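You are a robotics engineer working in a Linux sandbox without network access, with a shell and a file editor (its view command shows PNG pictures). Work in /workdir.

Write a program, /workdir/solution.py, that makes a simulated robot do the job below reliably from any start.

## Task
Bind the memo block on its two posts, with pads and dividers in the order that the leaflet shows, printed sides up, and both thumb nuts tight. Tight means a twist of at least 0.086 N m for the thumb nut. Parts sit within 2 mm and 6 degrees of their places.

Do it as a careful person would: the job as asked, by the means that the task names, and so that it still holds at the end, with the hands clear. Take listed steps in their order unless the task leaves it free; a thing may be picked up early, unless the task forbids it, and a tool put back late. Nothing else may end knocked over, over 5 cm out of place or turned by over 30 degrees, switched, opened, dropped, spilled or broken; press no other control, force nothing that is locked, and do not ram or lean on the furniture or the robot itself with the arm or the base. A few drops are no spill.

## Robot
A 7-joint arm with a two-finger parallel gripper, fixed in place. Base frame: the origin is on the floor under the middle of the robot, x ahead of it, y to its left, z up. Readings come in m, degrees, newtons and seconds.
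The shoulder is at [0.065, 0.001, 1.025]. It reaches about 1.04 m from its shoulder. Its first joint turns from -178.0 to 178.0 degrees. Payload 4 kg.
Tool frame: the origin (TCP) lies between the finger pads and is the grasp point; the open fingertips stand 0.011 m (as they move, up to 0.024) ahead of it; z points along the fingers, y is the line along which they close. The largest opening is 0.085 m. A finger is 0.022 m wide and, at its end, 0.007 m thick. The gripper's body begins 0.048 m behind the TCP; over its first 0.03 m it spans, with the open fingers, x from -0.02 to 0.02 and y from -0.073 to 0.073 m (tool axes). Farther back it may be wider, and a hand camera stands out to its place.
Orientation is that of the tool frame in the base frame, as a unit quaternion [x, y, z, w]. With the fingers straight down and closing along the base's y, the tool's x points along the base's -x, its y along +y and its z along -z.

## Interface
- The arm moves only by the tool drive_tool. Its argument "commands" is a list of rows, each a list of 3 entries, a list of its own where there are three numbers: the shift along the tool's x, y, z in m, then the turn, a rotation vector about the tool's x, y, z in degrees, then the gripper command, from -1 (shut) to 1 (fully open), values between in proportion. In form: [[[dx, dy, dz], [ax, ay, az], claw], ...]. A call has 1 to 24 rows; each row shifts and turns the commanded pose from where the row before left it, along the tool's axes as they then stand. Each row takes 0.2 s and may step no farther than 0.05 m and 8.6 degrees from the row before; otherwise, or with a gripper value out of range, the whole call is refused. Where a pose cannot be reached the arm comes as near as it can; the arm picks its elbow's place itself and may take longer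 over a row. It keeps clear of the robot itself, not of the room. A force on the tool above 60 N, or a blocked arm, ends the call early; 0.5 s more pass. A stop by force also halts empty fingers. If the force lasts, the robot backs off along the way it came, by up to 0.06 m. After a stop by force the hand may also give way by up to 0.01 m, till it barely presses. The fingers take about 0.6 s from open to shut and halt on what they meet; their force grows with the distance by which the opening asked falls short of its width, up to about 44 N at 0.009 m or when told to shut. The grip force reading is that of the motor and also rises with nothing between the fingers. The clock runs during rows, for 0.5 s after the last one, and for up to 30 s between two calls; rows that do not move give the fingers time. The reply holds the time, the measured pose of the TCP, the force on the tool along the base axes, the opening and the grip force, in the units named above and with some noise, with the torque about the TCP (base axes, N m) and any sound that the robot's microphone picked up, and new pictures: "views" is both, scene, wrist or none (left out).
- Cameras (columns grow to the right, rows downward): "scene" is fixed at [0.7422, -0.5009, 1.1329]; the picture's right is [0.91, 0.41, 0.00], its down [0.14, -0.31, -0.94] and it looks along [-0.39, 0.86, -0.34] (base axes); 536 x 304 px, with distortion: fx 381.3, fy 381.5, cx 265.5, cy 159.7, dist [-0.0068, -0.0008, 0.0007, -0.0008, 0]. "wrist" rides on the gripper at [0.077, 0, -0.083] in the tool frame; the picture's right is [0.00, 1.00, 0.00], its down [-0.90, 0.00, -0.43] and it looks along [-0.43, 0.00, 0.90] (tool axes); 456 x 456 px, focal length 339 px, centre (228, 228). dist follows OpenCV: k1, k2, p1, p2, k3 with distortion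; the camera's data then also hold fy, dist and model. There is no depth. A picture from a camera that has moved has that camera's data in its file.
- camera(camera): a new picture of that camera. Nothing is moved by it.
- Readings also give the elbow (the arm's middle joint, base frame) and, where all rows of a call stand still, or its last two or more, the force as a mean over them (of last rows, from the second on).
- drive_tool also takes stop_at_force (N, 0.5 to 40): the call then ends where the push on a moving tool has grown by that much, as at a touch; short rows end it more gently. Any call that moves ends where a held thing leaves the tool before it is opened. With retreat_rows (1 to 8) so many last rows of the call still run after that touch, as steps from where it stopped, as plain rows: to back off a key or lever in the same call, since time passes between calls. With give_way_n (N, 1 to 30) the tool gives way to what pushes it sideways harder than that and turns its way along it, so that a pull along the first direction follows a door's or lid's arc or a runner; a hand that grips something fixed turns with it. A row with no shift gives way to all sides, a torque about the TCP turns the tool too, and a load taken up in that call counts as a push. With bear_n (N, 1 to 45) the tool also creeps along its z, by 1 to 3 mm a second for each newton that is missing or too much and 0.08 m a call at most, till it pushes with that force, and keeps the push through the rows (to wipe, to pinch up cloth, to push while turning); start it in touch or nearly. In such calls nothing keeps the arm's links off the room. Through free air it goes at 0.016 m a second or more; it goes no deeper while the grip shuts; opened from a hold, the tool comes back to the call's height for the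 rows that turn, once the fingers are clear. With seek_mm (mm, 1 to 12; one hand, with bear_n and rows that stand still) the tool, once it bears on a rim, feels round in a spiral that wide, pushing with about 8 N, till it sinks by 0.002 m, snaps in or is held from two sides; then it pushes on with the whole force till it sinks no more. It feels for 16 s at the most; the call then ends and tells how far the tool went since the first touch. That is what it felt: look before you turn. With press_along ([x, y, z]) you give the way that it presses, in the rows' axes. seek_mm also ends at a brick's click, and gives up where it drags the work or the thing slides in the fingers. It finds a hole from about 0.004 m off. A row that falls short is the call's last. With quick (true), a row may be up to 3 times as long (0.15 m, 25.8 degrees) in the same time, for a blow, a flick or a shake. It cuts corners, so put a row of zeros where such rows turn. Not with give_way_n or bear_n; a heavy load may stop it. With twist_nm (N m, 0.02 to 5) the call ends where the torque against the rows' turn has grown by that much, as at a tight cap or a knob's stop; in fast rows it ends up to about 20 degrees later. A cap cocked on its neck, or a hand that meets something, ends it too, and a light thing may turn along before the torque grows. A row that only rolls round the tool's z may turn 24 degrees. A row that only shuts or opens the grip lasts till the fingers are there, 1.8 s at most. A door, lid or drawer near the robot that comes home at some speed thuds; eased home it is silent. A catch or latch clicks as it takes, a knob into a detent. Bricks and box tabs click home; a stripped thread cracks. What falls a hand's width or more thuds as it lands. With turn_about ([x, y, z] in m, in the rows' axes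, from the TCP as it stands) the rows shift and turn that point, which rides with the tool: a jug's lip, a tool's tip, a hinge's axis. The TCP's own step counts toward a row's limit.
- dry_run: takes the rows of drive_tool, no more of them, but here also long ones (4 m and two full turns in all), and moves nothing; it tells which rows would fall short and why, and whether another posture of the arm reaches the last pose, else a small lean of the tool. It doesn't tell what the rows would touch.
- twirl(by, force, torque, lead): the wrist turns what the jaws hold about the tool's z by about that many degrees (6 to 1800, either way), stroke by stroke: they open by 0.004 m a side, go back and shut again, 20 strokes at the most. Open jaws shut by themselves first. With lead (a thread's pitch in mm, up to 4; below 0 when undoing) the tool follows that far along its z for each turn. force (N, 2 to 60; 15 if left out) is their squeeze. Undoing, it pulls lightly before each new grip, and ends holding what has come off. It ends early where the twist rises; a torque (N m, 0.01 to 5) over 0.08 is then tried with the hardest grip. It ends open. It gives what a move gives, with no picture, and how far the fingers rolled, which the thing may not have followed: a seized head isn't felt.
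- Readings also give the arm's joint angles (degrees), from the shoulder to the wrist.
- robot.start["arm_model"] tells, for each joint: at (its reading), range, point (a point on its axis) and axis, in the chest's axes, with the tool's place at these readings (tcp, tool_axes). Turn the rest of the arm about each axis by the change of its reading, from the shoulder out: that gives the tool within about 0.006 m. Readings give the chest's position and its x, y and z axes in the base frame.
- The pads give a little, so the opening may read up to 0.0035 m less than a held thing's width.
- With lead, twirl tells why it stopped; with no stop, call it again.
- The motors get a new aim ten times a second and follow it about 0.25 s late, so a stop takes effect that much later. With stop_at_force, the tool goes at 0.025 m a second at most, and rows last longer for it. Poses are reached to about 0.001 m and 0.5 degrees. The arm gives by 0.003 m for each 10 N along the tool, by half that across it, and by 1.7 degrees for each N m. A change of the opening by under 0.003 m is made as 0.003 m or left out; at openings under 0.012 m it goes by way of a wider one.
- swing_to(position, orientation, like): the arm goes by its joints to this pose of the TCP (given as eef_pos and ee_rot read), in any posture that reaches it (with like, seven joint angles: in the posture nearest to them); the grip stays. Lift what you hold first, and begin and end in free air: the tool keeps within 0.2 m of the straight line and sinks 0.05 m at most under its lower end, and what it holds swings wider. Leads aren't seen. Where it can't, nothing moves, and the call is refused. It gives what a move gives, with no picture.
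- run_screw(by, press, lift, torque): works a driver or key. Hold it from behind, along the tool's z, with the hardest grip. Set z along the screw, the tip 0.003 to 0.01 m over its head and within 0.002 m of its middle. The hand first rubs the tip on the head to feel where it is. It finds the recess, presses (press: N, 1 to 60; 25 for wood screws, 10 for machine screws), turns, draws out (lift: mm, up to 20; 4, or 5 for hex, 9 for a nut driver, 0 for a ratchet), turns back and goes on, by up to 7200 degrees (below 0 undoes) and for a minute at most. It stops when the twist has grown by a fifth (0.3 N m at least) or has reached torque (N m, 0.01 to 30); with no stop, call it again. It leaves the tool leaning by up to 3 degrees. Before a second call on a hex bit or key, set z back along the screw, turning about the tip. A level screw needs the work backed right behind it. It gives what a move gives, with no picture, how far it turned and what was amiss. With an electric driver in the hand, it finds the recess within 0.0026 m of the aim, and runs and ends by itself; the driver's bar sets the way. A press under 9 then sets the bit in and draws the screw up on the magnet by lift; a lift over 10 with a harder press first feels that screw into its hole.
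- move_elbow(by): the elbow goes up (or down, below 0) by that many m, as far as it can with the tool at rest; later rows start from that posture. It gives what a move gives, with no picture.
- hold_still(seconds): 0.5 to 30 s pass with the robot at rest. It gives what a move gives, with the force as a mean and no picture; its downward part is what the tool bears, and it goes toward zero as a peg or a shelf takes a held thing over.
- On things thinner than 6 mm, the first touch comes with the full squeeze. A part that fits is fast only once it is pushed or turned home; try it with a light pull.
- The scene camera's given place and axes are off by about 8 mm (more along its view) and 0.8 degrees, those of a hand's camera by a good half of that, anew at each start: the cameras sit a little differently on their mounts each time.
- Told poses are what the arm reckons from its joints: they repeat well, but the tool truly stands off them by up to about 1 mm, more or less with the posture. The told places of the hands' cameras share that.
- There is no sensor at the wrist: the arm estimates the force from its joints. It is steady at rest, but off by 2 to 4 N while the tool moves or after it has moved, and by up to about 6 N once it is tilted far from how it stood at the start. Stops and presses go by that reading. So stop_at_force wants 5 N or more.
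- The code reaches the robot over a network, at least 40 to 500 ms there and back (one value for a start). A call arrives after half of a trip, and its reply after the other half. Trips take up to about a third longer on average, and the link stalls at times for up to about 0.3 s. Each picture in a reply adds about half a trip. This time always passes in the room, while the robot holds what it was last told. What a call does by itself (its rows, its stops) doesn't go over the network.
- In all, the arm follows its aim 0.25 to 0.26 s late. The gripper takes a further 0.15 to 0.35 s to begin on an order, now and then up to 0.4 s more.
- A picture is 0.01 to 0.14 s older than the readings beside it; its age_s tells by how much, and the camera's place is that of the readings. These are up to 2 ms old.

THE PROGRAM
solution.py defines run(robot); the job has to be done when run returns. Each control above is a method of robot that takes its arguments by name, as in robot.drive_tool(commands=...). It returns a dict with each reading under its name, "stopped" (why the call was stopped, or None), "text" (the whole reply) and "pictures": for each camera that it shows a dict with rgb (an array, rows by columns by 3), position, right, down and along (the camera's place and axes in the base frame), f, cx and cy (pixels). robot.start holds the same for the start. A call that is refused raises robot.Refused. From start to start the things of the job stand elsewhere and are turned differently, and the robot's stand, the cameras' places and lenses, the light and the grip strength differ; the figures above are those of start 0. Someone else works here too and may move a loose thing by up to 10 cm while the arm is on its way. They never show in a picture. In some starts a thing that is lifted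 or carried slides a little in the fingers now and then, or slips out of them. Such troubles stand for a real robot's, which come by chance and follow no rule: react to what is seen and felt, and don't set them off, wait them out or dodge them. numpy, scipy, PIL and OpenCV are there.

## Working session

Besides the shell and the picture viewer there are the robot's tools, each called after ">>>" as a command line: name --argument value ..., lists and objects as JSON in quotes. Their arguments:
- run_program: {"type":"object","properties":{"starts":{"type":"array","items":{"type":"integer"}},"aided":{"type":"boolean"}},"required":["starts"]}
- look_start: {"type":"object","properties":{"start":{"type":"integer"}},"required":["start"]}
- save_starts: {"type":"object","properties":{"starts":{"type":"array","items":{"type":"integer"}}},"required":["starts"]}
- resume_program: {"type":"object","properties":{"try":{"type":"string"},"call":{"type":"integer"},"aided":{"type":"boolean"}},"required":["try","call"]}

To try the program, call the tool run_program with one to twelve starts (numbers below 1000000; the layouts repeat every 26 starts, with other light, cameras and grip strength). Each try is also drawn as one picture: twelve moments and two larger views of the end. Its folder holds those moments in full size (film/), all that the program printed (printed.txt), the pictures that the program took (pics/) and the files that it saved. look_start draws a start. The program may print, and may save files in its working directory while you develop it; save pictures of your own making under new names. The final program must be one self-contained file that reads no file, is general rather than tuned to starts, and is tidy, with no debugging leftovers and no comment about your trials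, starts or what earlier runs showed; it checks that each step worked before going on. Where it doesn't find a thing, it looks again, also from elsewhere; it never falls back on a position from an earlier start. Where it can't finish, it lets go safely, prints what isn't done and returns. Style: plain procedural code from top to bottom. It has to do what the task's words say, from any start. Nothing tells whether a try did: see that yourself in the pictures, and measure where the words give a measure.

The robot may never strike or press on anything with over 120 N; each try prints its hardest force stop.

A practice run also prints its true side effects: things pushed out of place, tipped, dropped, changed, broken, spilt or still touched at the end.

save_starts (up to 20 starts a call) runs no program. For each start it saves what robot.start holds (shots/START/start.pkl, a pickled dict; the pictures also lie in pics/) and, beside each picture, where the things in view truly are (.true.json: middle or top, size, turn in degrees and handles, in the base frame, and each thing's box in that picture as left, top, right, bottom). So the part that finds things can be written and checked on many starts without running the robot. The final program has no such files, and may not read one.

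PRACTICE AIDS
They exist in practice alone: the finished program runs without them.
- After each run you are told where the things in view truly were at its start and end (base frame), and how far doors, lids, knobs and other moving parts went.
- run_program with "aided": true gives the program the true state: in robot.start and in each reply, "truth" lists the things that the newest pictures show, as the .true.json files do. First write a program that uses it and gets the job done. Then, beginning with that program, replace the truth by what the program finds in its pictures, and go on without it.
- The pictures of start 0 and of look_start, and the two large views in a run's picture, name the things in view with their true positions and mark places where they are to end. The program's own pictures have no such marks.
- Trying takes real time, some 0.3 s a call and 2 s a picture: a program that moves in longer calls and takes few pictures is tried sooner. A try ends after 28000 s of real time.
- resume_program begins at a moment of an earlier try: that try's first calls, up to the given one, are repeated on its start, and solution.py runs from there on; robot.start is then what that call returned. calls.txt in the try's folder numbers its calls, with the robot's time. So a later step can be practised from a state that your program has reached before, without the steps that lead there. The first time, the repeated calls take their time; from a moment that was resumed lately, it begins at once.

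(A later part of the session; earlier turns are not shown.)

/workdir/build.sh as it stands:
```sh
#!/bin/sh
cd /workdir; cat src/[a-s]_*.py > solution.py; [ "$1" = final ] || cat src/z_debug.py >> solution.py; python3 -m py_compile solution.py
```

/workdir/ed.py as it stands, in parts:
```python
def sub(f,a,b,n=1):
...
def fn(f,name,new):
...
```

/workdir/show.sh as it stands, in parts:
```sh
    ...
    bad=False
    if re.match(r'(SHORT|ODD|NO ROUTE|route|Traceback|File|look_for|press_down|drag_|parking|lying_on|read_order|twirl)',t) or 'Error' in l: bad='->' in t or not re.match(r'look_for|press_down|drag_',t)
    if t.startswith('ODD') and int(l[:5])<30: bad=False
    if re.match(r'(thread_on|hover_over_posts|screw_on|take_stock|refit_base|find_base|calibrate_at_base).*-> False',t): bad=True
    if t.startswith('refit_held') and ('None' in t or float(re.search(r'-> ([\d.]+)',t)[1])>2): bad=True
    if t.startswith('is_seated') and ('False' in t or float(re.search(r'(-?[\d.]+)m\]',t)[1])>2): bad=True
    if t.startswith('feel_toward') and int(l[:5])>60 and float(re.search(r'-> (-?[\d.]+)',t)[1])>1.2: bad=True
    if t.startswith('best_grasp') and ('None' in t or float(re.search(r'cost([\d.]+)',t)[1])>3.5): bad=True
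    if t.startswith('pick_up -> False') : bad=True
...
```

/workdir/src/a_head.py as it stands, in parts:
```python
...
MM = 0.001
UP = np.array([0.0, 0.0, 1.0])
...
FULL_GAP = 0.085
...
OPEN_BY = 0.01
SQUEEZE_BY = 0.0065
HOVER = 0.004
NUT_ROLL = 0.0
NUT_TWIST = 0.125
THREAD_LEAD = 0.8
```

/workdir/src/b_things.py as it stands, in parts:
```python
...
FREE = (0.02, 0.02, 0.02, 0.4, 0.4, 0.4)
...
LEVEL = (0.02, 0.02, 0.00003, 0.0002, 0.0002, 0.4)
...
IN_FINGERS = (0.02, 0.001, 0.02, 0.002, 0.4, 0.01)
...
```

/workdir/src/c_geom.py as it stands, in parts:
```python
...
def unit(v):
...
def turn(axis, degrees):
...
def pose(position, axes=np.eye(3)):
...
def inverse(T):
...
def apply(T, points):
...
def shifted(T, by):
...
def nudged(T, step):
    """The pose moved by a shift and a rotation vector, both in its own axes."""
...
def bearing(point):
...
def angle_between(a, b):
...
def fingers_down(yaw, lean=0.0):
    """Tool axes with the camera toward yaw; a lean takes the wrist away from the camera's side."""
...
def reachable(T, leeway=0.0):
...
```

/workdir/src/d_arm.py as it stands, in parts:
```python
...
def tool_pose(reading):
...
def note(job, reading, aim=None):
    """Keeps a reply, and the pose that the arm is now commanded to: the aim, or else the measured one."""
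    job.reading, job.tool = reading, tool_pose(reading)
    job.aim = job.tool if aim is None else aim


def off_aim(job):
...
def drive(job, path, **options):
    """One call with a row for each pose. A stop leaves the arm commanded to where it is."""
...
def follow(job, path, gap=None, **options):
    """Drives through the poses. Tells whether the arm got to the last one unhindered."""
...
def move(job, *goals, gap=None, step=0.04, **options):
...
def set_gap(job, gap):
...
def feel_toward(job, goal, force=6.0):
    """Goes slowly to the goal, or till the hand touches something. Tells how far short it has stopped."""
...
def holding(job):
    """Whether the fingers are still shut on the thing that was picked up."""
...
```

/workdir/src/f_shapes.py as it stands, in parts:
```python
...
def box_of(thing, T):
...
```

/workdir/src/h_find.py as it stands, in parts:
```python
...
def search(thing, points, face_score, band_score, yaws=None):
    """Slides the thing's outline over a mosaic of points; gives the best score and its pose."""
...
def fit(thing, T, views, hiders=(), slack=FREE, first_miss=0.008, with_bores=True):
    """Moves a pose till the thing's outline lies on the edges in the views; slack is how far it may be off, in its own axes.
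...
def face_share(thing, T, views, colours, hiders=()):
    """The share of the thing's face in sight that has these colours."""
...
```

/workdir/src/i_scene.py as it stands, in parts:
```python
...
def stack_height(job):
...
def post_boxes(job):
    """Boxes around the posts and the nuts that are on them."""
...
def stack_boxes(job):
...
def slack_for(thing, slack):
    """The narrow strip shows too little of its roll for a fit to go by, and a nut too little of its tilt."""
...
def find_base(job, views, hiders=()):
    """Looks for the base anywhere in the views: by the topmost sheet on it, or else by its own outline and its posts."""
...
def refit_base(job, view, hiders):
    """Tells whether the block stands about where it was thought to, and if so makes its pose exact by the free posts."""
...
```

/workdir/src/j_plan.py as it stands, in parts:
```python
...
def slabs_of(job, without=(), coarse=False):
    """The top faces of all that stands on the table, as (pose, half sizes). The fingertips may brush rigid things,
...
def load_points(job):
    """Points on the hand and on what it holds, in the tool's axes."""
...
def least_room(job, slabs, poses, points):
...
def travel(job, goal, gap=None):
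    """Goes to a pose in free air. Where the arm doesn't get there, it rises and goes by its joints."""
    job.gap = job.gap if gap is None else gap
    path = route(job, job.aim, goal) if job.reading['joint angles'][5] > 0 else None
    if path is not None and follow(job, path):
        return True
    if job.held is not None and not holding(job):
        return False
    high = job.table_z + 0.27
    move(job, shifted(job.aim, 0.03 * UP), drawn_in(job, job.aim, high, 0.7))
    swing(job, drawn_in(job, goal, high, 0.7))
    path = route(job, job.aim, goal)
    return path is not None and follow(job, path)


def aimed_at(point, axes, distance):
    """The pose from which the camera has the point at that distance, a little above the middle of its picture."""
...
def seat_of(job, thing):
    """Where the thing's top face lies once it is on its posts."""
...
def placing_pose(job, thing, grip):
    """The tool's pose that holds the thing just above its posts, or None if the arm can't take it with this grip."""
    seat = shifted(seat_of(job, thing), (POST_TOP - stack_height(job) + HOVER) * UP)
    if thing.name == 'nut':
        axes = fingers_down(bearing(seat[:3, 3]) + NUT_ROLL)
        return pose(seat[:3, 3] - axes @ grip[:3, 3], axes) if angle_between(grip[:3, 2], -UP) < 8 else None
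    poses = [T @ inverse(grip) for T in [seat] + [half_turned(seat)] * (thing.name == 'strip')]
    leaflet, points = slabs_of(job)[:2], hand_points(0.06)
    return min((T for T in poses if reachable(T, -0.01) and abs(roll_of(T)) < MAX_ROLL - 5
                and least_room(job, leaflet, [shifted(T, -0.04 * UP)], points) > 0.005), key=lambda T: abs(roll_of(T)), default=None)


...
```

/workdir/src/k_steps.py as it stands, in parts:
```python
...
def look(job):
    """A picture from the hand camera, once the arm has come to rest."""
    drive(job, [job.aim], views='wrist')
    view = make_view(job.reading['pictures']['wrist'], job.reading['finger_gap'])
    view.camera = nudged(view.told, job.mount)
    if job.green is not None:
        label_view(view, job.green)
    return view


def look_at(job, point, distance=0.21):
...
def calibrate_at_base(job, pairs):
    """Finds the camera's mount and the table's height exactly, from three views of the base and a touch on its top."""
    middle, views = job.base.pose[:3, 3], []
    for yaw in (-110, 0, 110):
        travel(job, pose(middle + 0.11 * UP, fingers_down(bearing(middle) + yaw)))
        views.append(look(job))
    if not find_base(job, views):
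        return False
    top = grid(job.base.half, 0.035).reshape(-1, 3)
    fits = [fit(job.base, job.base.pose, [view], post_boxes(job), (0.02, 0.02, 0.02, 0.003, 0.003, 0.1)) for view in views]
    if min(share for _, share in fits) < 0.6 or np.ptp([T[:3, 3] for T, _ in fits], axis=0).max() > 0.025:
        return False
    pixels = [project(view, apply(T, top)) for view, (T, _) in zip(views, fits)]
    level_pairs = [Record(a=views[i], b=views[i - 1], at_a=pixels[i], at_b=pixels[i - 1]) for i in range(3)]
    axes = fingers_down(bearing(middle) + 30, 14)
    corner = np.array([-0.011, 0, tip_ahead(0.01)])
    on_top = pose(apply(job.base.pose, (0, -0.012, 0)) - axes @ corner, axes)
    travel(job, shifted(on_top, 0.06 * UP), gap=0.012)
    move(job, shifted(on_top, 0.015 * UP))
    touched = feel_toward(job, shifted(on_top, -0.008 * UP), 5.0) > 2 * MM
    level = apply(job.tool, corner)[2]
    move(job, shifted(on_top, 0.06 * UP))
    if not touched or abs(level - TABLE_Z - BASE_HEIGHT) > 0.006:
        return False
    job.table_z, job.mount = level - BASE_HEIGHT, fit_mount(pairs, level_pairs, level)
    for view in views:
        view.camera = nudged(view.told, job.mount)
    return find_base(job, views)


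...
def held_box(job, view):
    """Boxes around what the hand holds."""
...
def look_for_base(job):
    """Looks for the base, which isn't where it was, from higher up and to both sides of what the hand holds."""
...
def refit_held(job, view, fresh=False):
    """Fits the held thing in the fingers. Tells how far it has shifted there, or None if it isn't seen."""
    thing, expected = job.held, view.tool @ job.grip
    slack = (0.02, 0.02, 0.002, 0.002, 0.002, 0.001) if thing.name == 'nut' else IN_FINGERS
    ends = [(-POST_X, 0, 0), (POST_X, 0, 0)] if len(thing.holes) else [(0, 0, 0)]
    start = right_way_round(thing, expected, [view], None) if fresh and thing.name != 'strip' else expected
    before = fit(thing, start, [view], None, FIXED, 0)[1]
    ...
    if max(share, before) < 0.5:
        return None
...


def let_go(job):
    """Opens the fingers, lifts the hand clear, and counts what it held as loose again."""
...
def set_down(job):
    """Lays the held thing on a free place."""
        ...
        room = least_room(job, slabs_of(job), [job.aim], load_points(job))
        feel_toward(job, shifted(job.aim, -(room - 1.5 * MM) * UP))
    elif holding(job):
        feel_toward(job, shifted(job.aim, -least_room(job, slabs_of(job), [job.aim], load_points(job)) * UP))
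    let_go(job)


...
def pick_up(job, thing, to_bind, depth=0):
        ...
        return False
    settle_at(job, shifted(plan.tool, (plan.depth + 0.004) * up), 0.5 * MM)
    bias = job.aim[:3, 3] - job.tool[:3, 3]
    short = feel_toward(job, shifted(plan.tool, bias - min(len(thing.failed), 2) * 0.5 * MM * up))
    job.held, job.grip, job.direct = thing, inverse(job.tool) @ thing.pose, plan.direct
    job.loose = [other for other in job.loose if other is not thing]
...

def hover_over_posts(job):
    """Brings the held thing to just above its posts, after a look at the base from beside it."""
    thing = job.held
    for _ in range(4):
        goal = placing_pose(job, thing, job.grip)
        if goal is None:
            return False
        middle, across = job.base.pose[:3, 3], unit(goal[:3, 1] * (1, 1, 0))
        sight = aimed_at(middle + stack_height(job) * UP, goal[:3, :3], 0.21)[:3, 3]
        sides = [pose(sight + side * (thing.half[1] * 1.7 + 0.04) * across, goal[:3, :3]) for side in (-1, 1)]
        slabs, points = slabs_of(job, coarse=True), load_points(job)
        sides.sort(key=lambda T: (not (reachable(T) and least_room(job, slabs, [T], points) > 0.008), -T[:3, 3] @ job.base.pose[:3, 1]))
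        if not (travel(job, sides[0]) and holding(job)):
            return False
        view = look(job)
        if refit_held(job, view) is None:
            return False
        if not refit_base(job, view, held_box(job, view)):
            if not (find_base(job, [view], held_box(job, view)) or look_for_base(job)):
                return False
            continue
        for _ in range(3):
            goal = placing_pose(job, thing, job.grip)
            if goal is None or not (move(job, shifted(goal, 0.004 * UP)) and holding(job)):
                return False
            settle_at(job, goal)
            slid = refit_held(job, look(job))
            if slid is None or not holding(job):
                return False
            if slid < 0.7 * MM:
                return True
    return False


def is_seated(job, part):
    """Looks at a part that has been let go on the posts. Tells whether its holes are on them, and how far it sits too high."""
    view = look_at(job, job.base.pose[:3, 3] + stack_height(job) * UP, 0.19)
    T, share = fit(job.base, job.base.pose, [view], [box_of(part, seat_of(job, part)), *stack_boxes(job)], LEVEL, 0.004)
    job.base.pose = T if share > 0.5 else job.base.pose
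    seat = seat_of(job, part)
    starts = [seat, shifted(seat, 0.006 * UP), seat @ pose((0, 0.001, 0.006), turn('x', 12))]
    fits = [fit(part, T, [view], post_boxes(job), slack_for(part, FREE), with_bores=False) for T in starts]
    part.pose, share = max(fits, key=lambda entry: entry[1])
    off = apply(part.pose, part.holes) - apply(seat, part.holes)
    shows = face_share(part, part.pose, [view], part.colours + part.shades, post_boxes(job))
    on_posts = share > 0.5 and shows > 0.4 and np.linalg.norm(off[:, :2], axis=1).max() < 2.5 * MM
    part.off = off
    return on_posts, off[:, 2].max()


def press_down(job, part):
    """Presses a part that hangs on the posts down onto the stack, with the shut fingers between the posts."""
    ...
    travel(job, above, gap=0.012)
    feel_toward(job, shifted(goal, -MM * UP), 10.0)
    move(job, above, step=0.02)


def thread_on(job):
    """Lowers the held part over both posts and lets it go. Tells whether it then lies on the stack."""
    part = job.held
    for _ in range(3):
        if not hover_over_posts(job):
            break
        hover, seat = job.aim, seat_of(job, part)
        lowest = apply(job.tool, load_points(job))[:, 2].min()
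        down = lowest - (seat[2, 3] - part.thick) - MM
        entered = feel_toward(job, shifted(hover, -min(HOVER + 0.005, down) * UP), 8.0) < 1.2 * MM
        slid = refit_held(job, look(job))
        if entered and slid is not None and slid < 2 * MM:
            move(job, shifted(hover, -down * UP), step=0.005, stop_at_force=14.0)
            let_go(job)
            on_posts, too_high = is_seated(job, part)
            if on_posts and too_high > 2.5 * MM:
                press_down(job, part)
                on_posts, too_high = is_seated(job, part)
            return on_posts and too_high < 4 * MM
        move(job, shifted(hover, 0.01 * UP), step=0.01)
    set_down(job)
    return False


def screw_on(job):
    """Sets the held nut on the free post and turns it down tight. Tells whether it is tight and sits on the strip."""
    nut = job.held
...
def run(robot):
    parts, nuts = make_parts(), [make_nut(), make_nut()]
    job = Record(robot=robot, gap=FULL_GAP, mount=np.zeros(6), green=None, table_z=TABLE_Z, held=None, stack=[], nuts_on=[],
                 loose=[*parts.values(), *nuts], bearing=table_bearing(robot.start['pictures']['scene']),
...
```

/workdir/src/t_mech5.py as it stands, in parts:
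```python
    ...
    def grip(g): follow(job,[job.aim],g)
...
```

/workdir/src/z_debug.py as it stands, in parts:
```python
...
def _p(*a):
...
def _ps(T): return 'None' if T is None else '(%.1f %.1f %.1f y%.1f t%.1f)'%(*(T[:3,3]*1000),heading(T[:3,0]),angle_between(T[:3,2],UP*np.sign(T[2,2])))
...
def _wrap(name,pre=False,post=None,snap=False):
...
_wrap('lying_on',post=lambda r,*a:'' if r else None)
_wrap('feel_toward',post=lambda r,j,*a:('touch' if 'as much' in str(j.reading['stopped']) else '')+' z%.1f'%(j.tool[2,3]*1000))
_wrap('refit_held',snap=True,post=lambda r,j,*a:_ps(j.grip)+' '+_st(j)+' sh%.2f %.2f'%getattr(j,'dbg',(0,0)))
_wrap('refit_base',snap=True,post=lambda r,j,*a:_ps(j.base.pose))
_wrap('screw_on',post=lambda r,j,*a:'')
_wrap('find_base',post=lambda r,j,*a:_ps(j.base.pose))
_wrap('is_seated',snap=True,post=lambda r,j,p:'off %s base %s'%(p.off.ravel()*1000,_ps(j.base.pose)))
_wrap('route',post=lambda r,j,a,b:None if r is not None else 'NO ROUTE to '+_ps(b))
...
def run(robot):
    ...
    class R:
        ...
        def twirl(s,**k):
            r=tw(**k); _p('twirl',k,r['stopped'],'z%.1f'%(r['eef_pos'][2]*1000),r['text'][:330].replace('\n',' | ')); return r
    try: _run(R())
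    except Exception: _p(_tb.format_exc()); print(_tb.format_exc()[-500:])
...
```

View /workdir/tmp/m.png

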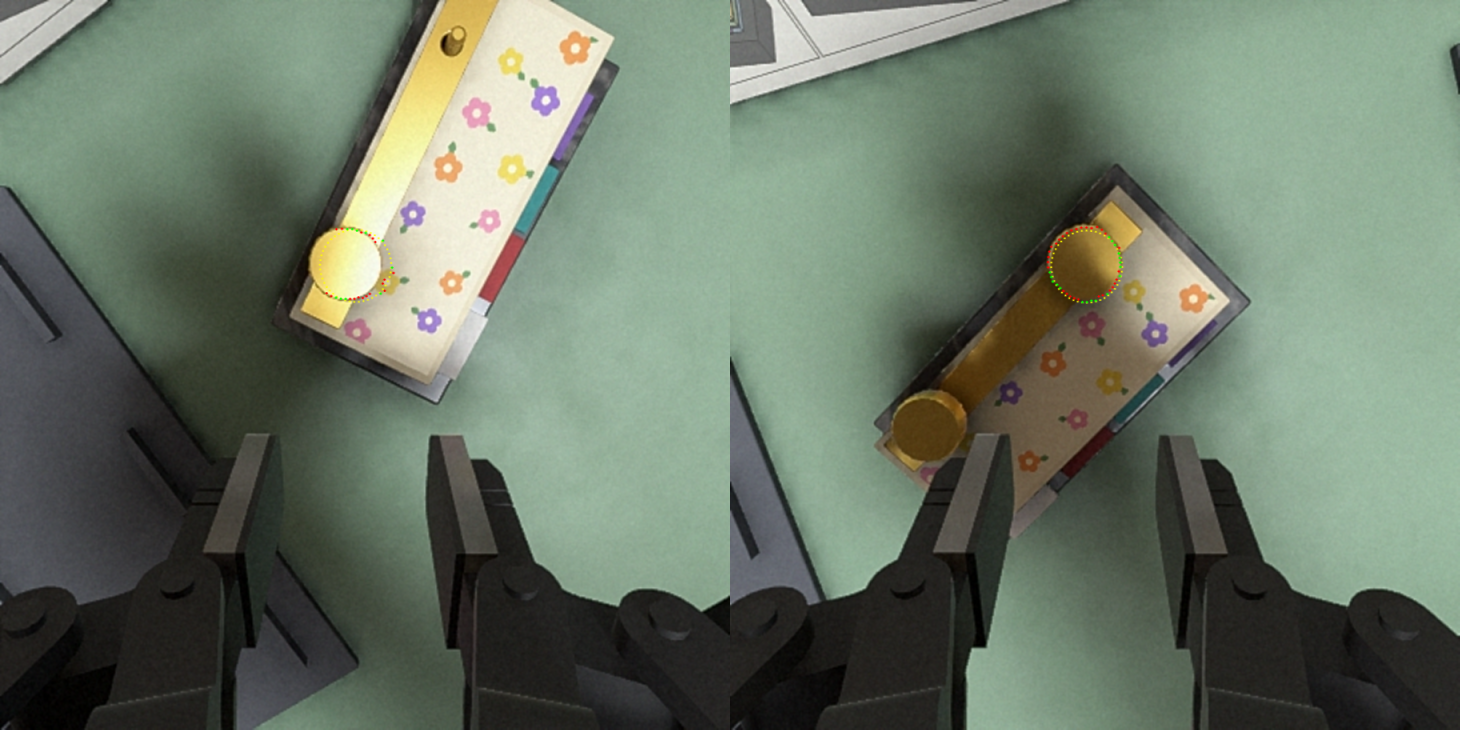

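```bash
cd /workdir && grep -rhi "roll" runs/*/printed.txt | cut -c1-900 | tail -5; grep -i twirl runs/019_start107/calls.txt | cut -c1-400| head; cat src/t_mech5.py | head -40
```

```text
fingers rolled: 890.0
fingers rolled: 900.0
fingers rolled: 373.0
668 971.5 s twirl
669 1042.4 s twirl
670 1081.5 s twirl
701 1183.6 s twirl
702 1254.5 s twirl
703 1302.0 s twirl
import pickle,time
def run(robot):
    job=Record(robot=robot,gap=FULL_GAP); note(job,robot.start)
    out=[]
    def st(tag):
        r=job.reading; off=inverse(job.aim)@job.tool
        print(tag,r['clock'],r['eef_pos'],'off',np.round(off[:3,3]*1000,1),'F',r['contact_force'],'gap',r['finger_gap'],r['grip_force'],(r['stopped'] or '')[:40],r.get('sound',''))
    def shot(tag):
        r=robot.camera(camera='wrist'); out.append(dict(tag=tag,pic=r['pictures']['wrist'],tool=job.tool,gap=job.reading['finger_gap']))
        return r
    def touch(d,f=5,v=None):
        v=job.aim[:3,2] if v is None else v
        n=int(np.ceil(d/0.003))
        return not follow(job,[shifted(job.aim,v*d*k/n) for k in range(1,n+1)],stop_at_force=f)
    def grip(g): follow(job,[job.aim],g)
    def lift(h): move(job,shifted(job.aim,UP*h))
    x,y,yaw,u=0.376,0.636,-49,-0.018
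    c=np.array([x,y,0.755+0.0207-0.005])+toward(yaw+90)*0.004+toward(yaw)*u
    G=pose(c,fingers_down(yaw))
    move(job,shifted(G,UP*0.1),gap=0.064); move(job,shifted(G,UP*0.01)); touch(0.01)
    grip(0.046); st('grip'); lift(0.08)
    c=np.array([0.435,0.35,0.765]); G=pose(c,fingers_down(-49))
    move(job,shifted(G,UP*0.08),G); touch(0.01); grip(0.06); st('put'); lift(0.02)
    def trial(lean,roll,back,dy=0,skew=0,g=0.06,close=0.046):
        R=fingers_down(-49+skew,lean)@turn('x',roll)
        G=pose(c*[1,1,0]+UP*(0.74+0.008)-R[:,2]*tip_ahead(g)+R[:,0]*0.011*np.sign(lean)+R[:,1]*dy-toward(-49)*0.004,R)
        move(job,shifted(G,UP*0.02),G,gap=g); touch(0.012,5,-UP); z=job.tool[2,3]
        if back: lift(back)
        grip(close)
        z1=job.tool[2,3]; lift(0.01); ok=job.reading['grip_force']>10
        s='%s %.4f %.4f %.4f %s'%((lean,roll,back,dy,skew,g),z,z1,job.reading['finger_gap'],'OK' if ok else 'fail'); lift(-0.009); grip(0.06); lift(0.02)
        return ok,s
    for t in ((-12,0,0.001),(12,1,0),(12,-1,0),(12,2,0),(20,-2,0),(12,0,0,0.002),(12,0,0.001,-0.002),(20,0,0.001,0.003,0,0.064),(12,0,0.001,0,3,0.064),(0,0,0,0,3),(6,0,0),(25,3,0)):
        ok,s=trial(*t); print(s)
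        if not ok or len(t)>3:
            ok,s=trial(20,0,0.002,0,0,0.07); print('     recentre',s)
    lift(0.1)
```

```bash
cd /workdir && python3 - <<'E'
from ed import *
sub('a_head.py',"HOVER = 0.004\nNUT_ROLL = 0.0\n","HOVER = 0.006\n")
sub('j_plan.py',"fingers_down(bearing(seat[:3, 3]) + NUT_ROLL)","fingers_down(bearing(seat[:3, 3]))")
sub('d_arm.py',"job.reading, job.tool = reading, tool_pose(reading)","job.reading, job.tool = reading, shifted(tool_pose(reading), job.bias)")
fn('d_arm.py','feel_toward','''
def feel(job, shift, force=6.0):
    """Goes slowly by this shift, or till the hand touches something. Tells how far short it has stopped."""
    goal = job.tool[:3, 3] + shift
    move(job, shifted(job.aim, shift), step=0.004, stop_at_force=force)
    return unit(shift) @ (goal - job.tool[:3, 3])
''')
fn('d_arm.py','settle_at','''
def settle_at(job, goal):
    """Moves to the goal and makes up for what the joints' friction leaves over."""
    move(job, goal, step=0.02)
    for _ in range(4):
        drive(job, [job.aim])
        miss = inverse(job.tool) @ goal
        turned = Rotation.from_matrix(miss[:3, :3])
        if not 0.5 * MM < max(np.linalg.norm(miss[:3, 3]), 0.06 * turned.magnitude()) < 6 * MM:
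            break
        move(job, nudged(job.aim, 0.6 * np.r_[miss[:3, 3], turned.as_rotvec()]))


def ease_down(job, goal, spots, depth):
    """Sinks to this depth under the goal in short steps, and steers these spots of the tool along their plumb lines.
    Tells how far down the tool has come when it is there or is held up."""
    lag = job.tool[2, 3] - job.aim[2, 3]
    for count in range(36):
        now, sunk = apply(job.tool, spots), goal[2, 3] - job.tool[2, 3]
        if sunk > depth - 0.5 * MM or job.tool[2, 3] - job.aim[2, 3] - lag > 2.2 * MM:
            break
        miss, middle, line = (apply(goal, spots) - now) * (1, 1, 0), now.mean(axis=0), now[-1] - now[0]
        twist = np.degrees(np.cross(line, miss[-1] - miss[0])[2] / max(line @ line, MM ** 2))
        astray = np.linalg.norm(miss, axis=1).max() > 0.45 * MM and HOVER - 0.0025 < sunk < HOVER + 0.001 and count < 24
        step = 0.45 * miss.mean(axis=0) - (0.1 if astray else 1.0) * MM * UP
        if not drive(job, [pose(middle + step, turn('z', 0.45 * twist)) @ pose(-middle) @ job.aim]):
            break
    return goal[2, 3] - job.tool[2, 3]
''')
sub('j_plan.py','''    if path is not None and follow(job, path):
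        return True
''','''    if path is not None and follow(job, path):
        if off_aim(job) > 1.5 * MM:
            job.aim = job.tool
            move(job, goal)
        return True
''')
sub('k_steps.py','''    view.camera = nudged(view.told, job.mount)
    if job.green''','''    view.camera = nudged(view.told, job.mount)
    job.bias, job.tool = job.bias + (view.tool - job.tool)[:3, 3], view.tool
    if job.green''')
sub('k_steps.py',"touched = feel_toward(job, shifted(on_top, -0.008 * UP), 5.0) > 2 * MM","touched = feel(job, -0.023 * UP, 5.0) > 2 * MM")
sub('k_steps.py',"feel_toward(job, shifted(job.aim, -(room - 1.5 * MM) * UP))","feel(job, -(room - 1.5 * MM) * UP)")
sub('k_steps.py',"feel_toward(job, shifted(job.aim, -least_room(job, slabs_of(job), [job.aim], load_points(job)) * UP))","feel(job, -least_room(job, slabs_of(job), [job.aim], load_points(job)) * UP)")
sub('k_steps.py','''    settle_at(job, shifted(plan.tool, (plan.depth + 0.004) * up), 0.5 * MM)
    bias = job.aim[:3, 3] - job.tool[:3, 3]
    short = feel_toward(job, shifted(plan.tool, bias - min(len(thing.failed), 2) * 0.5 * MM * up))
''','''    settle_at(job, shifted(plan.tool, (plan.depth + 0.004) * up))
    short = feel(job, (plan.tool - job.tool)[:3, 3] - min(len(thing.failed), 2) * 0.5 * MM * up)
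''')
sub('k_steps.py',"slack = (0.02, 0.02, 0.002, 0.002, 0.002, 0.001) if thing.name == 'nut' else IN_FINGERS","slack = LEVEL if thing.name == 'nut' else IN_FINGERS")
fn('k_steps.py','hover_over_posts','''
def hover_over_posts(job):
    """Brings the held thing to just above its posts, after a look at the base from beside it. Gives that pose, or None."""
    thing = job.held
    for _ in range(4):
        goal = placing_pose(job, thing, job.grip)
        if goal is None:
            return None
        middle, across = job.base.pose[:3, 3], unit(goal[:3, 1] * (1, 1, 0))
        sight = aimed_at(middle + stack_height(job) * UP, goal[:3, :3], 0.21)[:3, 3]
        sides = [pose(sight + side * (thing.half[1] * 1.7 + 0.04) * across, goal[:3, :3]) for side in (-1, 1)]
        slabs, points = slabs_of(job, coarse=True), load_points(job)
        sides.sort(key=lambda T: (not (reachable(T) and least_room(job, slabs, [T], points) > 0.008), -T[:3, 3] @ job.base.pose[:3, 1]))
        if not (travel(job, sides[0]) and holding(job)):
            return None
        view = look(job)
        if refit_held(job, view) is None:
            return None
        if not refit_base(job, view, held_box(job, view)):
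            if not (find_base(job, [view], held_box(job, view)) or look_for_base(job)):
                return None
            continue
        for _ in range(3):
            goal = placing_pose(job, thing, job.grip)
            if goal is None or not (move(job, shifted(goal, 0.004 * UP), goal) and holding(job)):
                return None
            slid = refit_held(job, look(job))
            if slid is None or not holding(job):
                return None
            if slid < 0.7 * MM:
                return placing_pose(job, thing, job.grip)
    return None
''')
fn('k_steps.py','is_seated','''
def is_seated(job, part):
    """Looks at a part that has been let go on the posts. Tells whether its holes are on them, and whether it lies flat."""
    view = look_at(job, job.base.pose[:3, 3] + stack_height(job) * UP, 0.19)
    T, share = fit(job.base, job.base.pose, [view], [box_of(part, seat_of(job, part)), *stack_boxes(job)], LEVEL, 0.004)
    job.base.pose = T if share > 0.5 else job.base.pose
    seat, posts = seat_of(job, part), post_boxes(job)
    flat, flat_share = fit(part, seat, [view], posts, LEVEL, 0.004, with_bores=False)
    starts = [flat, shifted(seat, 0.006 * UP), seat @ pose((0, 0.001, 0.007), turn('x', 15))]
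    raised, share = max((fit(part, T, [view], posts, slack_for(part, FREE), with_bores=False) for T in starts), key=lambda entry: entry[1])
    lies_flat = flat_share > max(0.5, share - 0.15)
    part.pose = flat if lies_flat else raised
    off = np.linalg.norm((apply(part.pose, part.holes) - apply(seat, part.holes))[:, :2], axis=1).max()
    shows = face_share(part, part.pose, [view], part.colours + part.shades, posts)
    part.off = flat_share, share, off, shows, angle_between(raised[:3, 2], UP), raised[2, 3] - seat[2, 3]
    return max(share, flat_share) > 0.5 and shows > 0.4 and off < (2.5 if lies_flat else 4) * MM, lies_flat
''')
sub('k_steps.py',"    feel_toward(job, shifted(goal, -MM * UP), 10.0)\n","    feel(job, (goal - above)[:3, 3] - MM * UP, 10.0)\n")
fn('k_steps.py','thread_on','''
def thread_on(job):
    """Lowers the held part over both posts and lets it go. Tells whether it then lies on the stack."""
    part = job.held
    for _ in range(3):
        hover = hover_over_posts(job)
        if hover is None:
            break
        down = apply(hover, load_points(job))[:, 2].min() - (seat_of(job, part)[2, 3] - part.thick) - MM
        depth = min(HOVER + 0.0045, down)
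        sunk = ease_down(job, hover, apply(job.grip, part.holes), depth)
        slid = refit_held(job, look(job))
        if sunk > depth - 1.5 * MM and slid is not None and slid < 2 * MM:
            move(job, shifted(job.aim, -max(down - sunk, 0) * UP), step=0.005, stop_at_force=14.0)
            let_go(job)
            on_posts, lies_flat = is_seated(job, part)
            if on_posts and not lies_flat:
                press_down(job, part)
                on_posts, lies_flat = is_seated(job, part)
            return on_posts and lies_flat
        move(job, shifted(hover, 0.01 * UP), step=0.01)
    set_down(job)
    return False
''')
fn('k_steps.py','screw_on','''
def tighten(job):
    """Turns the nut between the fingers till it is tight. Tells by how many turns, or None if the twist never rose."""
    turns = 0.0
    for _ in range(6):
        note(job, job.robot.twirl(by=1800, force=15, torque=NUT_TWIST, lead=THREAD_LEAD))
        job.gap, turns = job.reading['finger_gap'], turns + abs(job.reading['fingers rolled']) / 360
        if job.reading['stopped']:
            return turns if 'torque' in job.reading['stopped'] else None
    return None


def screw_on(job):
    """Starts the held nut on the free post and turns it down tight. Tells whether it is tight and sits on the strip."""
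    nut, hover = job.held, hover_over_posts(job)
    if hover is None:
        set_down(job)
        return False
    if ease_down(job, hover, job.grip[None, :3, 3], HOVER + 0.004) < HOVER + 0.001:
        follow(job, [job.aim] * 2, bear_n=8.0, seek_mm=4.0)
    axis = pose(apply(job.tool, job.grip[:3, 3]))
    follow(job, [axis @ pose(np.zeros(3), turn('z', -8 * k)) @ inverse(axis) @ job.aim for k in range(1, 13)])
    set_gap(job, 2 * nut.half[1] + OPEN_BY)
    seat = seat_of(job, nut)
    settle_at(job, pose((*seat[:2, 3], job.tool[2, 3] - MM), hover[:3, :3]))
    turns = tighten(job)
    job.held = None
    move(job, shifted(job.aim, 0.04 * UP), step=0.01)
    view = look_at(job, seat[:3, 3], 0.17)
    T, share = fit(nut, seat, [view], (), LEVEL, 0.004)
    job.dbg = turns, share, (T - seat)[:2, 3] * 1000
    return turns is not None
''')
sub('k_steps.py',"job = Record(robot=robot, gap=FULL_GAP, mount=np.zeros(6),","job = Record(robot=robot, gap=FULL_GAP, bias=np.zeros(3), mount=np.zeros(6),")
sub('z_debug.py',"_wrap('feel_toward',post=lambda r,j,*a:","_wrap('ease_down',post=lambda r,j,g,s,d:'of %.1f miss %s F%s'%(d*1000,((apply(g,s)-apply(j.tool,s))[:,:2]*1000).ravel(),j.reading['contact_force']))\n_wrap('feel',post=lambda r,j,*a:")
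sub('z_debug.py',"_wrap('screw_on',post=lambda r,j,*a:'')","_wrap('screw_on',post=lambda r,j,*a:str(j.dbg))")
sub('z_debug.py',"'off %s base %s'%(p.off.ravel()*1000,_ps(j.base.pose))","'flat%.2f free%.2f off%.1f shows%.2f tilt%.1f dz%.1f base %s'%(*(np.array(p.off)*(1,1,1000,1,1,1000)),_ps(j.base.pose))")
sub('z_debug.py',"r['text'][:330].replace('\\n',' | ')","r.get('fingers rolled'),r['contact_force'],r.get('sound','')")
sub('z_debug.py',"_p('twirl',k,","_p('twirl',")
E
python3 - <<'E'
s=open('/workdir/show.sh').read()
s=s.replace("""(thread_on|hover_over_posts|screw_on|take_stock|refit_base|find_base|calibrate_at_base).*-> False'""","""(thread_on|hover_over_posts|screw_on|take_stock|refit_base|find_base|calibrate_at_base).*-> (False|None)'""")
s=s.replace("""('False' in t or float(re.search(r'(-?[\\d.]+)m\\]',t)[1])>2)""","""('False' in t or float(re.search(r'flat([\\d.]+)',t)[1])<.7)""")
s=s.replace("t.startswith('feel_toward')","t.startswith('feel')")
s=s.replace("    if t.startswith('best_grasp')","    if t.startswith('ease_down') and float(re.search(r'of ([\\d.]+)',t)[1])-float(re.search(r'-> (-?[\\d.]+)',t)[1])>1: bad=True\n    if t.startswith('screw_on') and '(' in t: bad=True\n    if t.startswith('best_grasp')")
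s=s.replace("|read_order|twirl)","|read_order)")
open('/workdir/show.sh','w').write(s)
E
./build.sh; echo ok
```

```text
ok
```

>>> run_program --starts '[104,107,108,109]'

```text
start 104: the program ran to its end; ended at 1086 s after 572 calls; force stops 0; side effects: none; picture: runs/021_start104/film.png
truly, at the start (base frame, m): memo block base middle [0.394, 0.421, 0.773], turned 118.0 degrees; blue paper pad middle [0.115, 0.451, 0.757], turned 115.0 degrees; purple tab divider middle [0.563, 0.231, 0.754], turned -45.0 degrees; green paper pad middle [0.01, 0.553, 0.755], turned -48.0 degrees; teal tab divider middle [0.244, 0.561, 0.754], turned -48.0 degrees; yellow paper pad middle [0.479, 0.006, 0.752], turned -155.0 degrees; red tab divider middle [0.107, 0.438, 0.754], turned -48.0 degrees; orange paper pad middle [0.144, 0.734, 0.753], turned 26.0 degrees; white tab divider middle [0.668, 0.125, 0.754], turned -45.0 degrees; pink paper pad middle [0.191, 0.595, 0.757], turned 62.0 degrees; floral memo cover middle [0.674, 0.266, 0.744], turned 15.0 degrees; brass binding strip middle [0.541, -0.002, 0.754], turned -46.0 degrees; thumb nut middle [0.359, 0.232, 0.746], turned -73.0 degrees; thumb nut middle [0.235, 0.365, 0.746], turned 90.0 degrees; pad board middle [0.128, 0.558, 0.746], turned -48.0 degrees
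truly, at the end (base frame, m): memo block base middle [0.391, 0.421, 0.773], turned 117.0 degrees; blue paper pad middle [0.389, 0.42, 0.768], turned 117.0 degrees; purple tab divider middle [0.393, 0.421, 0.771], turned 117.0 degrees; green paper pad middle [0.389, 0.42, 0.774], turned 116.0 degrees; teal tab divider middle [0.393, 0.421, 0.777], turned 117.0 degrees; yellow paper pad middle [0.389, 0.42, 0.78], turned 117.0 degrees; red tab divider middle [0.393, 0.422, 0.783], turned 116.0 degrees; orange paper pad middle [0.39, 0.42, 0.786], turned 117.0 degrees; white tab divider middle [0.393, 0.421, 0.789], turned 117.0 degrees; pink paper pad middle [0.39, 0.42, 0.792], turned 117.0 degrees; floral memo cover middle [0.389, 0.42, 0.796], turned 117.0 degrees; brass binding strip middle [0.375, 0.413, 0.798], turned 117.0 degrees; thumb nut middle [0.358, 0.445, 0.806], turned -74.0 degrees; thumb nut middle [0.391, 0.38, 0.806], turned 52.0 degrees; memo block leaflet middle [0.532, 0.532, 0.873], turned -45.0 degrees
stack 11 nuts 2 views 103 cpu 43

start 107: the program ran to its end; ended at 1180 s after 628 calls; force stops 0; side effects: none; picture: runs/021_start107/film.png
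truly, at the start (base frame, m): memo block base middle [0.359, 0.461, 0.773], turned -15.0 degrees; blue paper pad middle [0.051, 0.624, 0.753], turned 57.0 degrees; purple tab divider middle [0.564, 0.312, 0.754], turned -41.0 degrees; green paper pad middle [-0.011, 0.737, 0.746], turned 55.0 degrees; teal tab divider middle [0.253, 0.653, 0.754], turned -46.0 degrees; yellow paper pad middle [0.72, 0.248, 0.753], turned 17.0 degrees; red tab divider middle [0.122, 0.524, 0.754], turned -46.0 degrees; orange paper pad middle [0.184, 0.792, 0.75], turned -87.0 degrees; white tab divider middle [0.677, 0.214, 0.754], turned -41.0 degrees; pink paper pad middle [0.105, 0.457, 0.746], turned 132.0 degrees; floral memo cover middle [0.546, 0.093, 0.756], turned 72.0 degrees; thumb nut middle [0.419, 0.317, 0.746], turned -107.0 degrees; thumb nut middle [0.253, 0.392, 0.746], turned 178.0 degrees
truly, at the end (base frame, m): memo block base middle [0.358, 0.462, 0.773], turned -16.0 degrees; blue paper pad middle [0.358, 0.464, 0.768], turned -16.0 degrees; purple tab divider middle [0.357, 0.46, 0.771], turned -17.0 degrees; green paper pad middle [0.358, 0.463, 0.774], turned -16.0 degrees; teal tab divider middle [0.357, 0.46, 0.777], turned -16.0 degrees; yellow paper pad middle [0.358, 0.464, 0.78], turned -16.0 degrees; red tab divider middle [0.357, 0.46, 0.783], turned -16.0 degrees; orange paper pad middle [0.359, 0.463, 0.786], turned -16.0 degrees; white tab divider middle [0.357, 0.46, 0.789], turned -16.0 degrees; pink paper pad middle [0.359, 0.463, 0.792], turned -17.0 degrees; floral memo cover middle [0.358, 0.463, 0.796], turned -16.0 degrees; brass binding strip middle [0.363, 0.48, 0.798], turned -16.0 degrees; thumb nut middle [0.398, 0.47, 0.806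], turned -113.0 degrees; thumb nut middle [0.329, 0.49, 0.806], turned 154.0 degrees
stack 11 nuts 2 views 106 cpu 45

start 108: the program ran to its end; ended at 317 s after 213 calls; force stops 0; side effects: none; picture: runs/021_start108/film.png
truly, at the start (base frame, m): memo block base middle [0.383, 0.407, 0.773], turned 120.0 degrees; blue paper pad middle [0.135, 0.458, 0.757], turned 71.0 degrees; purple tab divider middle [0.61, 0.267, 0.754], turned -46.0 degrees; green paper pad middle [0.26, 0.551, 0.756], turned -82.0 degrees; teal tab divider middle [0.292, 0.595, 0.754], turned -46.0 degrees; yellow paper pad middle [0.582, 0.044, 0.757], turned -168.0 degrees; red tab divider middle [0.16, 0.467, 0.754], turned -46.0 degrees; orange paper pad middle [0.238, 0.766, 0.746], turned 68.0 degrees; white tab divider middle [0.714, 0.16, 0.754], turned -41.0 degrees; pink paper pad middle [0.048, 0.699, 0.75], turned -56.0 degrees; floral memo cover middle [0.755, 0.208, 0.75], turned 158.0 degrees; brass binding strip middle [0.583, 0.035, 0.754], turned -47.0 degrees; thumb nut middle [0.353, 0.276, 0.746], turned 153.0 degrees; thumb nut middle [0.466, 0.32, 0.746], turned 5.0 degrees; pad board middle [0.177, 0.588, 0.746], turned -46.0 degrees; memo block leaflet middle [0.568, 0.569, 0.873], turned -45.0 degrees
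truly, at the end (base frame, m): memo block base middle [0.383, 0.407, 0.773], turned 120.0 degrees; blue paper pad middle [0.381, 0.405, 0.768], turned 121.0 degrees; purple tab divider middle [0.385, 0.408, 0.771], turned 120.0 degrees; green paper pad middle [0.382, 0.406, 0.774], turned 121.0 degrees; teal tab divider middle [0.278, 0.506, 0.752], turned -136.0 degrees; yellow paper pad middle [0.582, 0.044, 0.757], turned -168.0 degrees; red tab divider middle [0.16, 0.467, 0.754], turned -46.0 degrees; orange paper pad middle [0.238, 0.766, 0.746], turned 68.0 degrees; white tab divider middle [0.714, 0.16, 0.754], turned -41.0 degrees; pink paper pad middle [0.048, 0.699, 0.75], turned -56.0 degrees; floral memo cover middle [0.755, 0.208, 0.75], turned 158.0 degrees; brass binding strip middle [0.583, 0.035, 0.754], turned -47.0 degrees; thumb nut middle [0.353, 0.276, 0.746], turned 153.0 degrees; thumb nut middle [0.466, 0.32, 0.746], turned 5.0 degrees; memo block leaflet middle [0.568, 0.569, 0.873], turned -45.0 degrees
no grasp teal
no grasp teal
no grasp teal
no grasp teal
no grasp teal
no grasp teal
no grasp teal
no grasp teal
no grasp teal
no grasp teal
no grasp teal
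no grasp teal
no grasp teal
Not done: teal, yellow, red, orange, white, pink, cover, strip, nut, nut
stack 3 nuts 0 views 47 cpu 34

start 109: the program ran to its end; ended at 132 s after 63 calls; force stops 0; side effects: none; picture: runs/021_start109/film.png
truly, at the start (base frame, m): memo block base middle [0.375, 0.285, 0.773], turned 3.0 degrees; blue paper pad middle [0.201, 0.334, 0.751], turned -129.0 degrees; purple tab divider middle [0.574, 0.237, 0.754], turned -46.0 degrees; green paper pad middle [0.025, 0.597, 0.75], turned 15.0 degrees; teal tab divider middle [0.291, 0.534, 0.754], turned -45.0 degrees; yellow paper pad middle [0.597, -0.053, 0.751], turned -160.0 degrees; red tab divider middle [0.161, 0.404, 0.754], turned -45.0 degrees; orange paper pad middle [0.329, 0.717, 0.742], turned -86.0 degrees; white tab divider middle [0.679, 0.13, 0.754], turned -46.0 degrees; pink paper pad middle [0.287, 0.523, 0.757], turned 168.0 degrees; floral memo cover middle [0.538, 0.012, 0.756], turned -151.0 degrees; brass binding strip middle [0.549, 0.004, 0.754], turned -46.0 degrees; thumb nut middle [0.498, 0.334, 0.746], turned -64.0 degrees; thumb nut middle [0.495, 0.171, 0.752], turned -129.0 degrees; pad board middle [0.175, 0.525, 0.746], turned -45.0 degrees; memo block leaflet middle [0.576, 0.48, 0.873], turned -45.0 degrees
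truly, at the end (base frame, m): memo block base middle [0.375, 0.285, 0.773], turned 3.0 degrees; blue paper pad middle [0.201, 0.334, 0.751], turned -129.0 degrees; purple tab divider middle [0.574, 0.237, 0.754], turned -46.0 degrees; green paper pad middle [0.025, 0.597, 0.75], turned 15.0 degrees; teal tab divider middle [0.291, 0.534, 0.754], turned -45.0 degrees; yellow paper pad middle [0.597, -0.053, 0.751], turned -160.0 degrees; red tab divider middle [0.161, 0.404, 0.754], turned -45.0 degrees; orange paper pad middle [0.329, 0.717, 0.742], turned -86.0 degrees; white tab divider middle [0.679, 0.13, 0.754], turned -46.0 degrees; pink paper pad middle [0.287, 0.523, 0.757], turned 168.0 degrees; floral memo cover middle [0.538, 0.012, 0.756], turned -151.0 degrees; brass binding strip middle [0.549, 0.004, 0.754], turned -46.0 degrees; thumb nut middle [0.498, 0.334, 0.746], turned -64.0 degrees; thumb nut middle [0.495, 0.171, 0.752], turned -129.0 degrees; memo block leaflet middle [0.576, 0.48, 0.873], turned -45.0 degrees; cover board middle [0.563, 0.122, 0.746], turned -46.0 degrees
Not done: the leaflet or the base was not found.
stack 0 nuts 0 views 27 cpu 13
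```

```bash
cd /workdir && N=14 ./show.sh 104 107 108 109; grep ease_down runs/021_start104/log.txt | cut -c1-150; grep is_seated runs/021_start107/log.txt | cut -c1-130;  grep twirl runs/021_start107/log.txt | cut -c1-130
```

```text
== runs/021_start104
  212 v31  lying_on teal -> [pink]
  233 v34  parking_pose pink -> (287.0 382.3 762.5 y105.2 t14.0)
  242 v35  pick_up -> False gap62.0 F0
  499 v73  refit_held  -> 2.11m (-9.4 -0.2 17.0 y-0.0 t14.2) gap51.9 F21 sh0.60 0.85
  594 v87  refit_held  -> 2.06m (-4.6 -0.2 21.5 y-180.0 t14.6) gap14.1 F24 sh0.73 0.98
  660 v96  ease_down (393.3 379.9 839.9 y48.8 t0.0) -> 8.79m of 10.0 miss [0.56 0.22] F[-4.3, -5.0, 5.3]
  862 v97  screw_on -> True (5.7555555555555555, 0.9791666666666666, array([-1.86, -0.3 ]))
  896 v102 ease_down (358.9 444.1 839.7 y56.1 t0.0) -> 8.71m of 10.0 miss [-0.18  0.  ] F[-1.0, -1.0, 5.7]
 1083 v103 screw_on -> True (5.736111111111111, 1.0, array([-0.62,  0.45])) 
..9
== runs/021_start107
  137 v19  SHORT stopped in row 6: the held thing left the tool; the commanded pose is now the measured one want (333.5 555.5 880.7 y-14.9 t14.3) at (462.1 422.5 853.0 y-
  137 v19  hover_over_posts -> None
  140 v19  thread_on -> False
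  143 v20  look_for -> True
  218 v30  SHORT stopped in row 8: the held thing left the tool; the commanded pose is now the measured one want (332.9 554.8 883.2 y-14.1 t13.6) at (184.3 635.0 846.4 y1
  218 v30  hover_over_posts -> None
  220 v30  thread_on -> False
  223 v31  look_for -> True
  400 v56  refit_held  -> 2.56m (10.8 -0.3 22.5 y-179.9 t16.7) gap52.2 F42 sh0.50 0.91
  673 v90  refit_held  -> 2.16m (-5.4 -0.3 21.2 y-179.8 t15.2) gap14.0 F43 sh0.38 0.87
  758 v99  ease_down (329.5 489.7 840.1 y61.2 t0.0) -> 8.74m of 10.0 miss [0.19 0.19] F[-2.2, -2.5, 2.7]
  946 v100 screw_on -> True (5.708333333333333, 1.0, array([-0.58,  0.71]))
  986 v105 ease_down (398.1 471.4 840.0 y54.4 t0.0) -> 8.46m of 10.0 miss [-0.08 -0.39] F[-1.4, 3.4, 3.2]
 1176 v106 screw_on -> True (5.780555555555555, 1.0, array([ 0.15, -0.89])) 
..14
== runs/021_start108
  267 v33  SHORT stopped in row 15: the held thing left the tool; the commanded pose is now the measured one want (285.7 404.6 886.0 y-59.2 t14.3) at (287.2 495.7 847.6 y
  267 v33  hover_over_posts -> None
  270 v33  thread_on -> False
  273 v34  look_for -> True
  276 v35  best_grasp teal -> None (281.0 500.9 750.4 y-136.4 t22.3) sh0.97
  276 v35  drag_nearer -> None
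  276 v35  pick_up -> False gap61.5 F0
  280 v36  best_grasp teal -> None (280.9 500.9 750.6 y-136.4 t22.3) sh0.97
  280 v36  drag_nearer -> None
  280 v36  pick_up -> False gap61.5 F0
  282 v37  best_grasp teal -> None (281.0 500.9 750.7 y-136.4 t22.4) sh0.97
  282 v37  drag_nearer -> None
  282 v37  pick_up -> False gap61.5 F0
  285 v38  best_grasp teal -> None (281.0 500.9 750.6 y-136.4 t22.3) sh0.97 
..43
== runs/021_start109
   43 v9   calibrate_at_base [   ] -> False mount [-4.44  3.76  0.14] [-0.17  0.28  0.23] table 740.0 base (375.6 285.3 766.0 y2.7 t0.0)
   43 v9   take_stock -> False
   64 v14  ODD [45.7, -9.1, -1.2, 136.5, 1.5, -11.6, -1.4] bend -12 roll 0
   87 v18  calibrate_at_base [   ] -> False mount [-3.52  3.96  0.73] [-0.08  0.19  0.22] table 740.0 base (375.8 285.8 766.0 y2.6 t0.0)
   87 v18  take_stock -> False
  109 v23  ODD [46.1, -9.2, -0.9, 136.3, 1.3, -11.0, -1.3] bend -11 roll -0
  132 v27  calibrate_at_base [   ] -> False mount [-3.55  3.44  1.81] [-0.46  0.23  0.28] table 740.0 base (375.3 285.5 766.0 y2.8 t0.0)
  132 v27  take_stock -> False 
..8
   94 v14   ease_down (392.3 420.3 836.1 y117.7 t14.6) -> 10.35m of 10.5 miss [0.2  0.14 0.21 0.15] F[-0.4, -0.8, -0.1]
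  147 v21   ease_down (392.1 420.5 832.1 y117.9 t14.2) -> 11.60m of 10.5 miss [ 0.04 -0.11  0.11 -0.07] F[0.5, -0.4, -0.4]
  200 v28   ease_down (392.2 420.0 834.5 y-62.6 t14.1) -> 10.28m of 10.5 miss [ 0.23  0.09 -0.06 -0.06] F[-1.4, -1.0, 1.1]
  280 v40   ease_down (395.8 412.5 832.6 y-62.6 t14.2) -> 10.30m of 10.5 miss [-0.08 -0.1  -0.22 -0.17] F[-0.4, 0.5, 0.7]
  333 v47   ease_down (392.1 421.0 834.8 y117.8 t13.9) -> 10.49m of 10.5 miss [ 0.1   0.2  -0.18  0.05] F[0.8, 1.7, 0.7]
  382 v54   ease_down (384.4 434.3 832.5 y-62.6 t13.9) -> 11.11m of 10.5 miss [-0.16  0.15  0.03  0.24] F[0.3, -1.5, 2.2]
  428 v61   ease_down (393.5 418.1 834.4 y117.7 t21.6) -> 10.63m of 10.5 miss [-0.23  0.3  -0.18  0.32] F[-1.4, -1.9, 0.2]
  474 v68   ease_down (392.1 420.9 832.8 y117.8 t14.1) -> 10.52m of 10.5 miss [ 0.58 -0.19  0.6  -0.18] F[-0.4, 0.1, 0.3]
  514 v75   ease_down (390.0 424.5 835.5 y117.9 t14.2) -> 10.36m of 10.5 miss [-0.09  0.04  0.21  0.2 ] F[-0.2, 0.6, -1.2]
  562 v82   ease_down (376.6 450.1 834.6 y116.7 t14.2) -> 10.35m of 10.5 miss [ 0.45 -0.05  0.4  -0.08] F[-1.4, 0.1, 0.5]
  611 v89   ease_down (377.7 411.8 836.7 y117.6 t14.6) -> 10.77m of 10.5 miss [ 0.36  0.06  0.02 -0.12] F[0.3, 0.8, 0.0]
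  660 v96   ease_down (393.3 379.9 839.9 y48.8 t0.0) -> 8.79m of 10.0 miss [0.56 0.22] F[-4.3, -5.0, 5.3]
  896 v102  ease_down (358.9 444.1 839.7 y56.1 t0.0) -> 8.71m of 10.0 miss [-0.18  0.  ] F[-1.0, -1.0, 5.7]
  113 v16   is_seated blue -> [True True] flat1.00 free1.00 off0.6 shows0.99 tilt0.3 dz0.5 base (358.7 461.9 766.5 y-14.7 t0.0)
  189 v27   is_seated purple -> [True True] flat1.00 free0.98 off0.4 shows1.00 tilt0.6 dz0.0 base (358.3 461.9 766.5 y-14.6 t0.0)
  270 v38   is_seated green -> [True True] flat1.00 free1.00 off0.8 shows0.97 tilt0.6 dz0.7 base (358.5 462.0 766.5 y-14.7 t0.0)
  330 v45   is_seated teal -> [True True] flat1.00 free1.00 off0.6 shows1.00 tilt0.5 dz0.3 base (358.9 461.1 766.5 y-14.8 t0.0)
  376 v52   is_seated yellow -> [True True] flat0.99 free1.00 off0.6 shows0.99 tilt0.3 dz1.0 base (358.7 461.9 766.5 y-14.6 t0.0)
  431 v59   is_seated red -> [True True] flat1.00 free1.00 off0.6 shows1.00 tilt0.2 dz0.5 base (358.9 460.9 766.5 y-14.7 t0.0)
  487 v66   is_seated orange -> [True True] flat1.00 free1.00 off0.7 shows0.99 tilt0.4 dz0.6 base (358.6 461.1 766.5 y-14.9 t0.0)
  535 v73   is_seated white -> [True True] flat1.00 free1.00 off0.6 shows1.00 tilt0.2 dz0.2 base (359.2 461.5 766.5 y-15.1 t0.0)
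  595 v80   is_seated pink -> [True True] flat1.00 free1.00 off1.1 shows0.99 tilt0.2 dz0.1 base (358.7 461.9 766.5 y-14.7 t0.0)
  647 v87   is_seated cover -> [True True] flat1.00 free1.00 off0.7 shows0.81 tilt0.3 dz0.1 base (358.9 461.7 766.5 y-14.6 t0.0)
  717 v94   is_seated strip -> [True True] flat0.98 free0.89 off0.6 shows0.99 tilt6.6 dz8.0 base (358.6 462.0 766.5 y-14.6 t0.0)
  771 v99   twirl None z828.5 910.0 [0.4, 3.4, -1.8] 
  833 v99   twirl None z827.6 900.0 [-1.1, 1.1, 0.6] 
  904 v99   twirl the twist at the wrist rose to the torque asked for z827.4 245.0 [-0.6, 1.2, -1.1] 
 1001 v105  twirl None z825.8 910.0 [0.5, 1.9, -2.5] 
 1064 v105  twirl None z823.7 900.0 [-1.1, 1.3, -1.9] 
 1134 v105  twirl the twist at the wrist rose to the torque asked for z823.8 271.0 [-0.4, 0.9, -0.9] 
```

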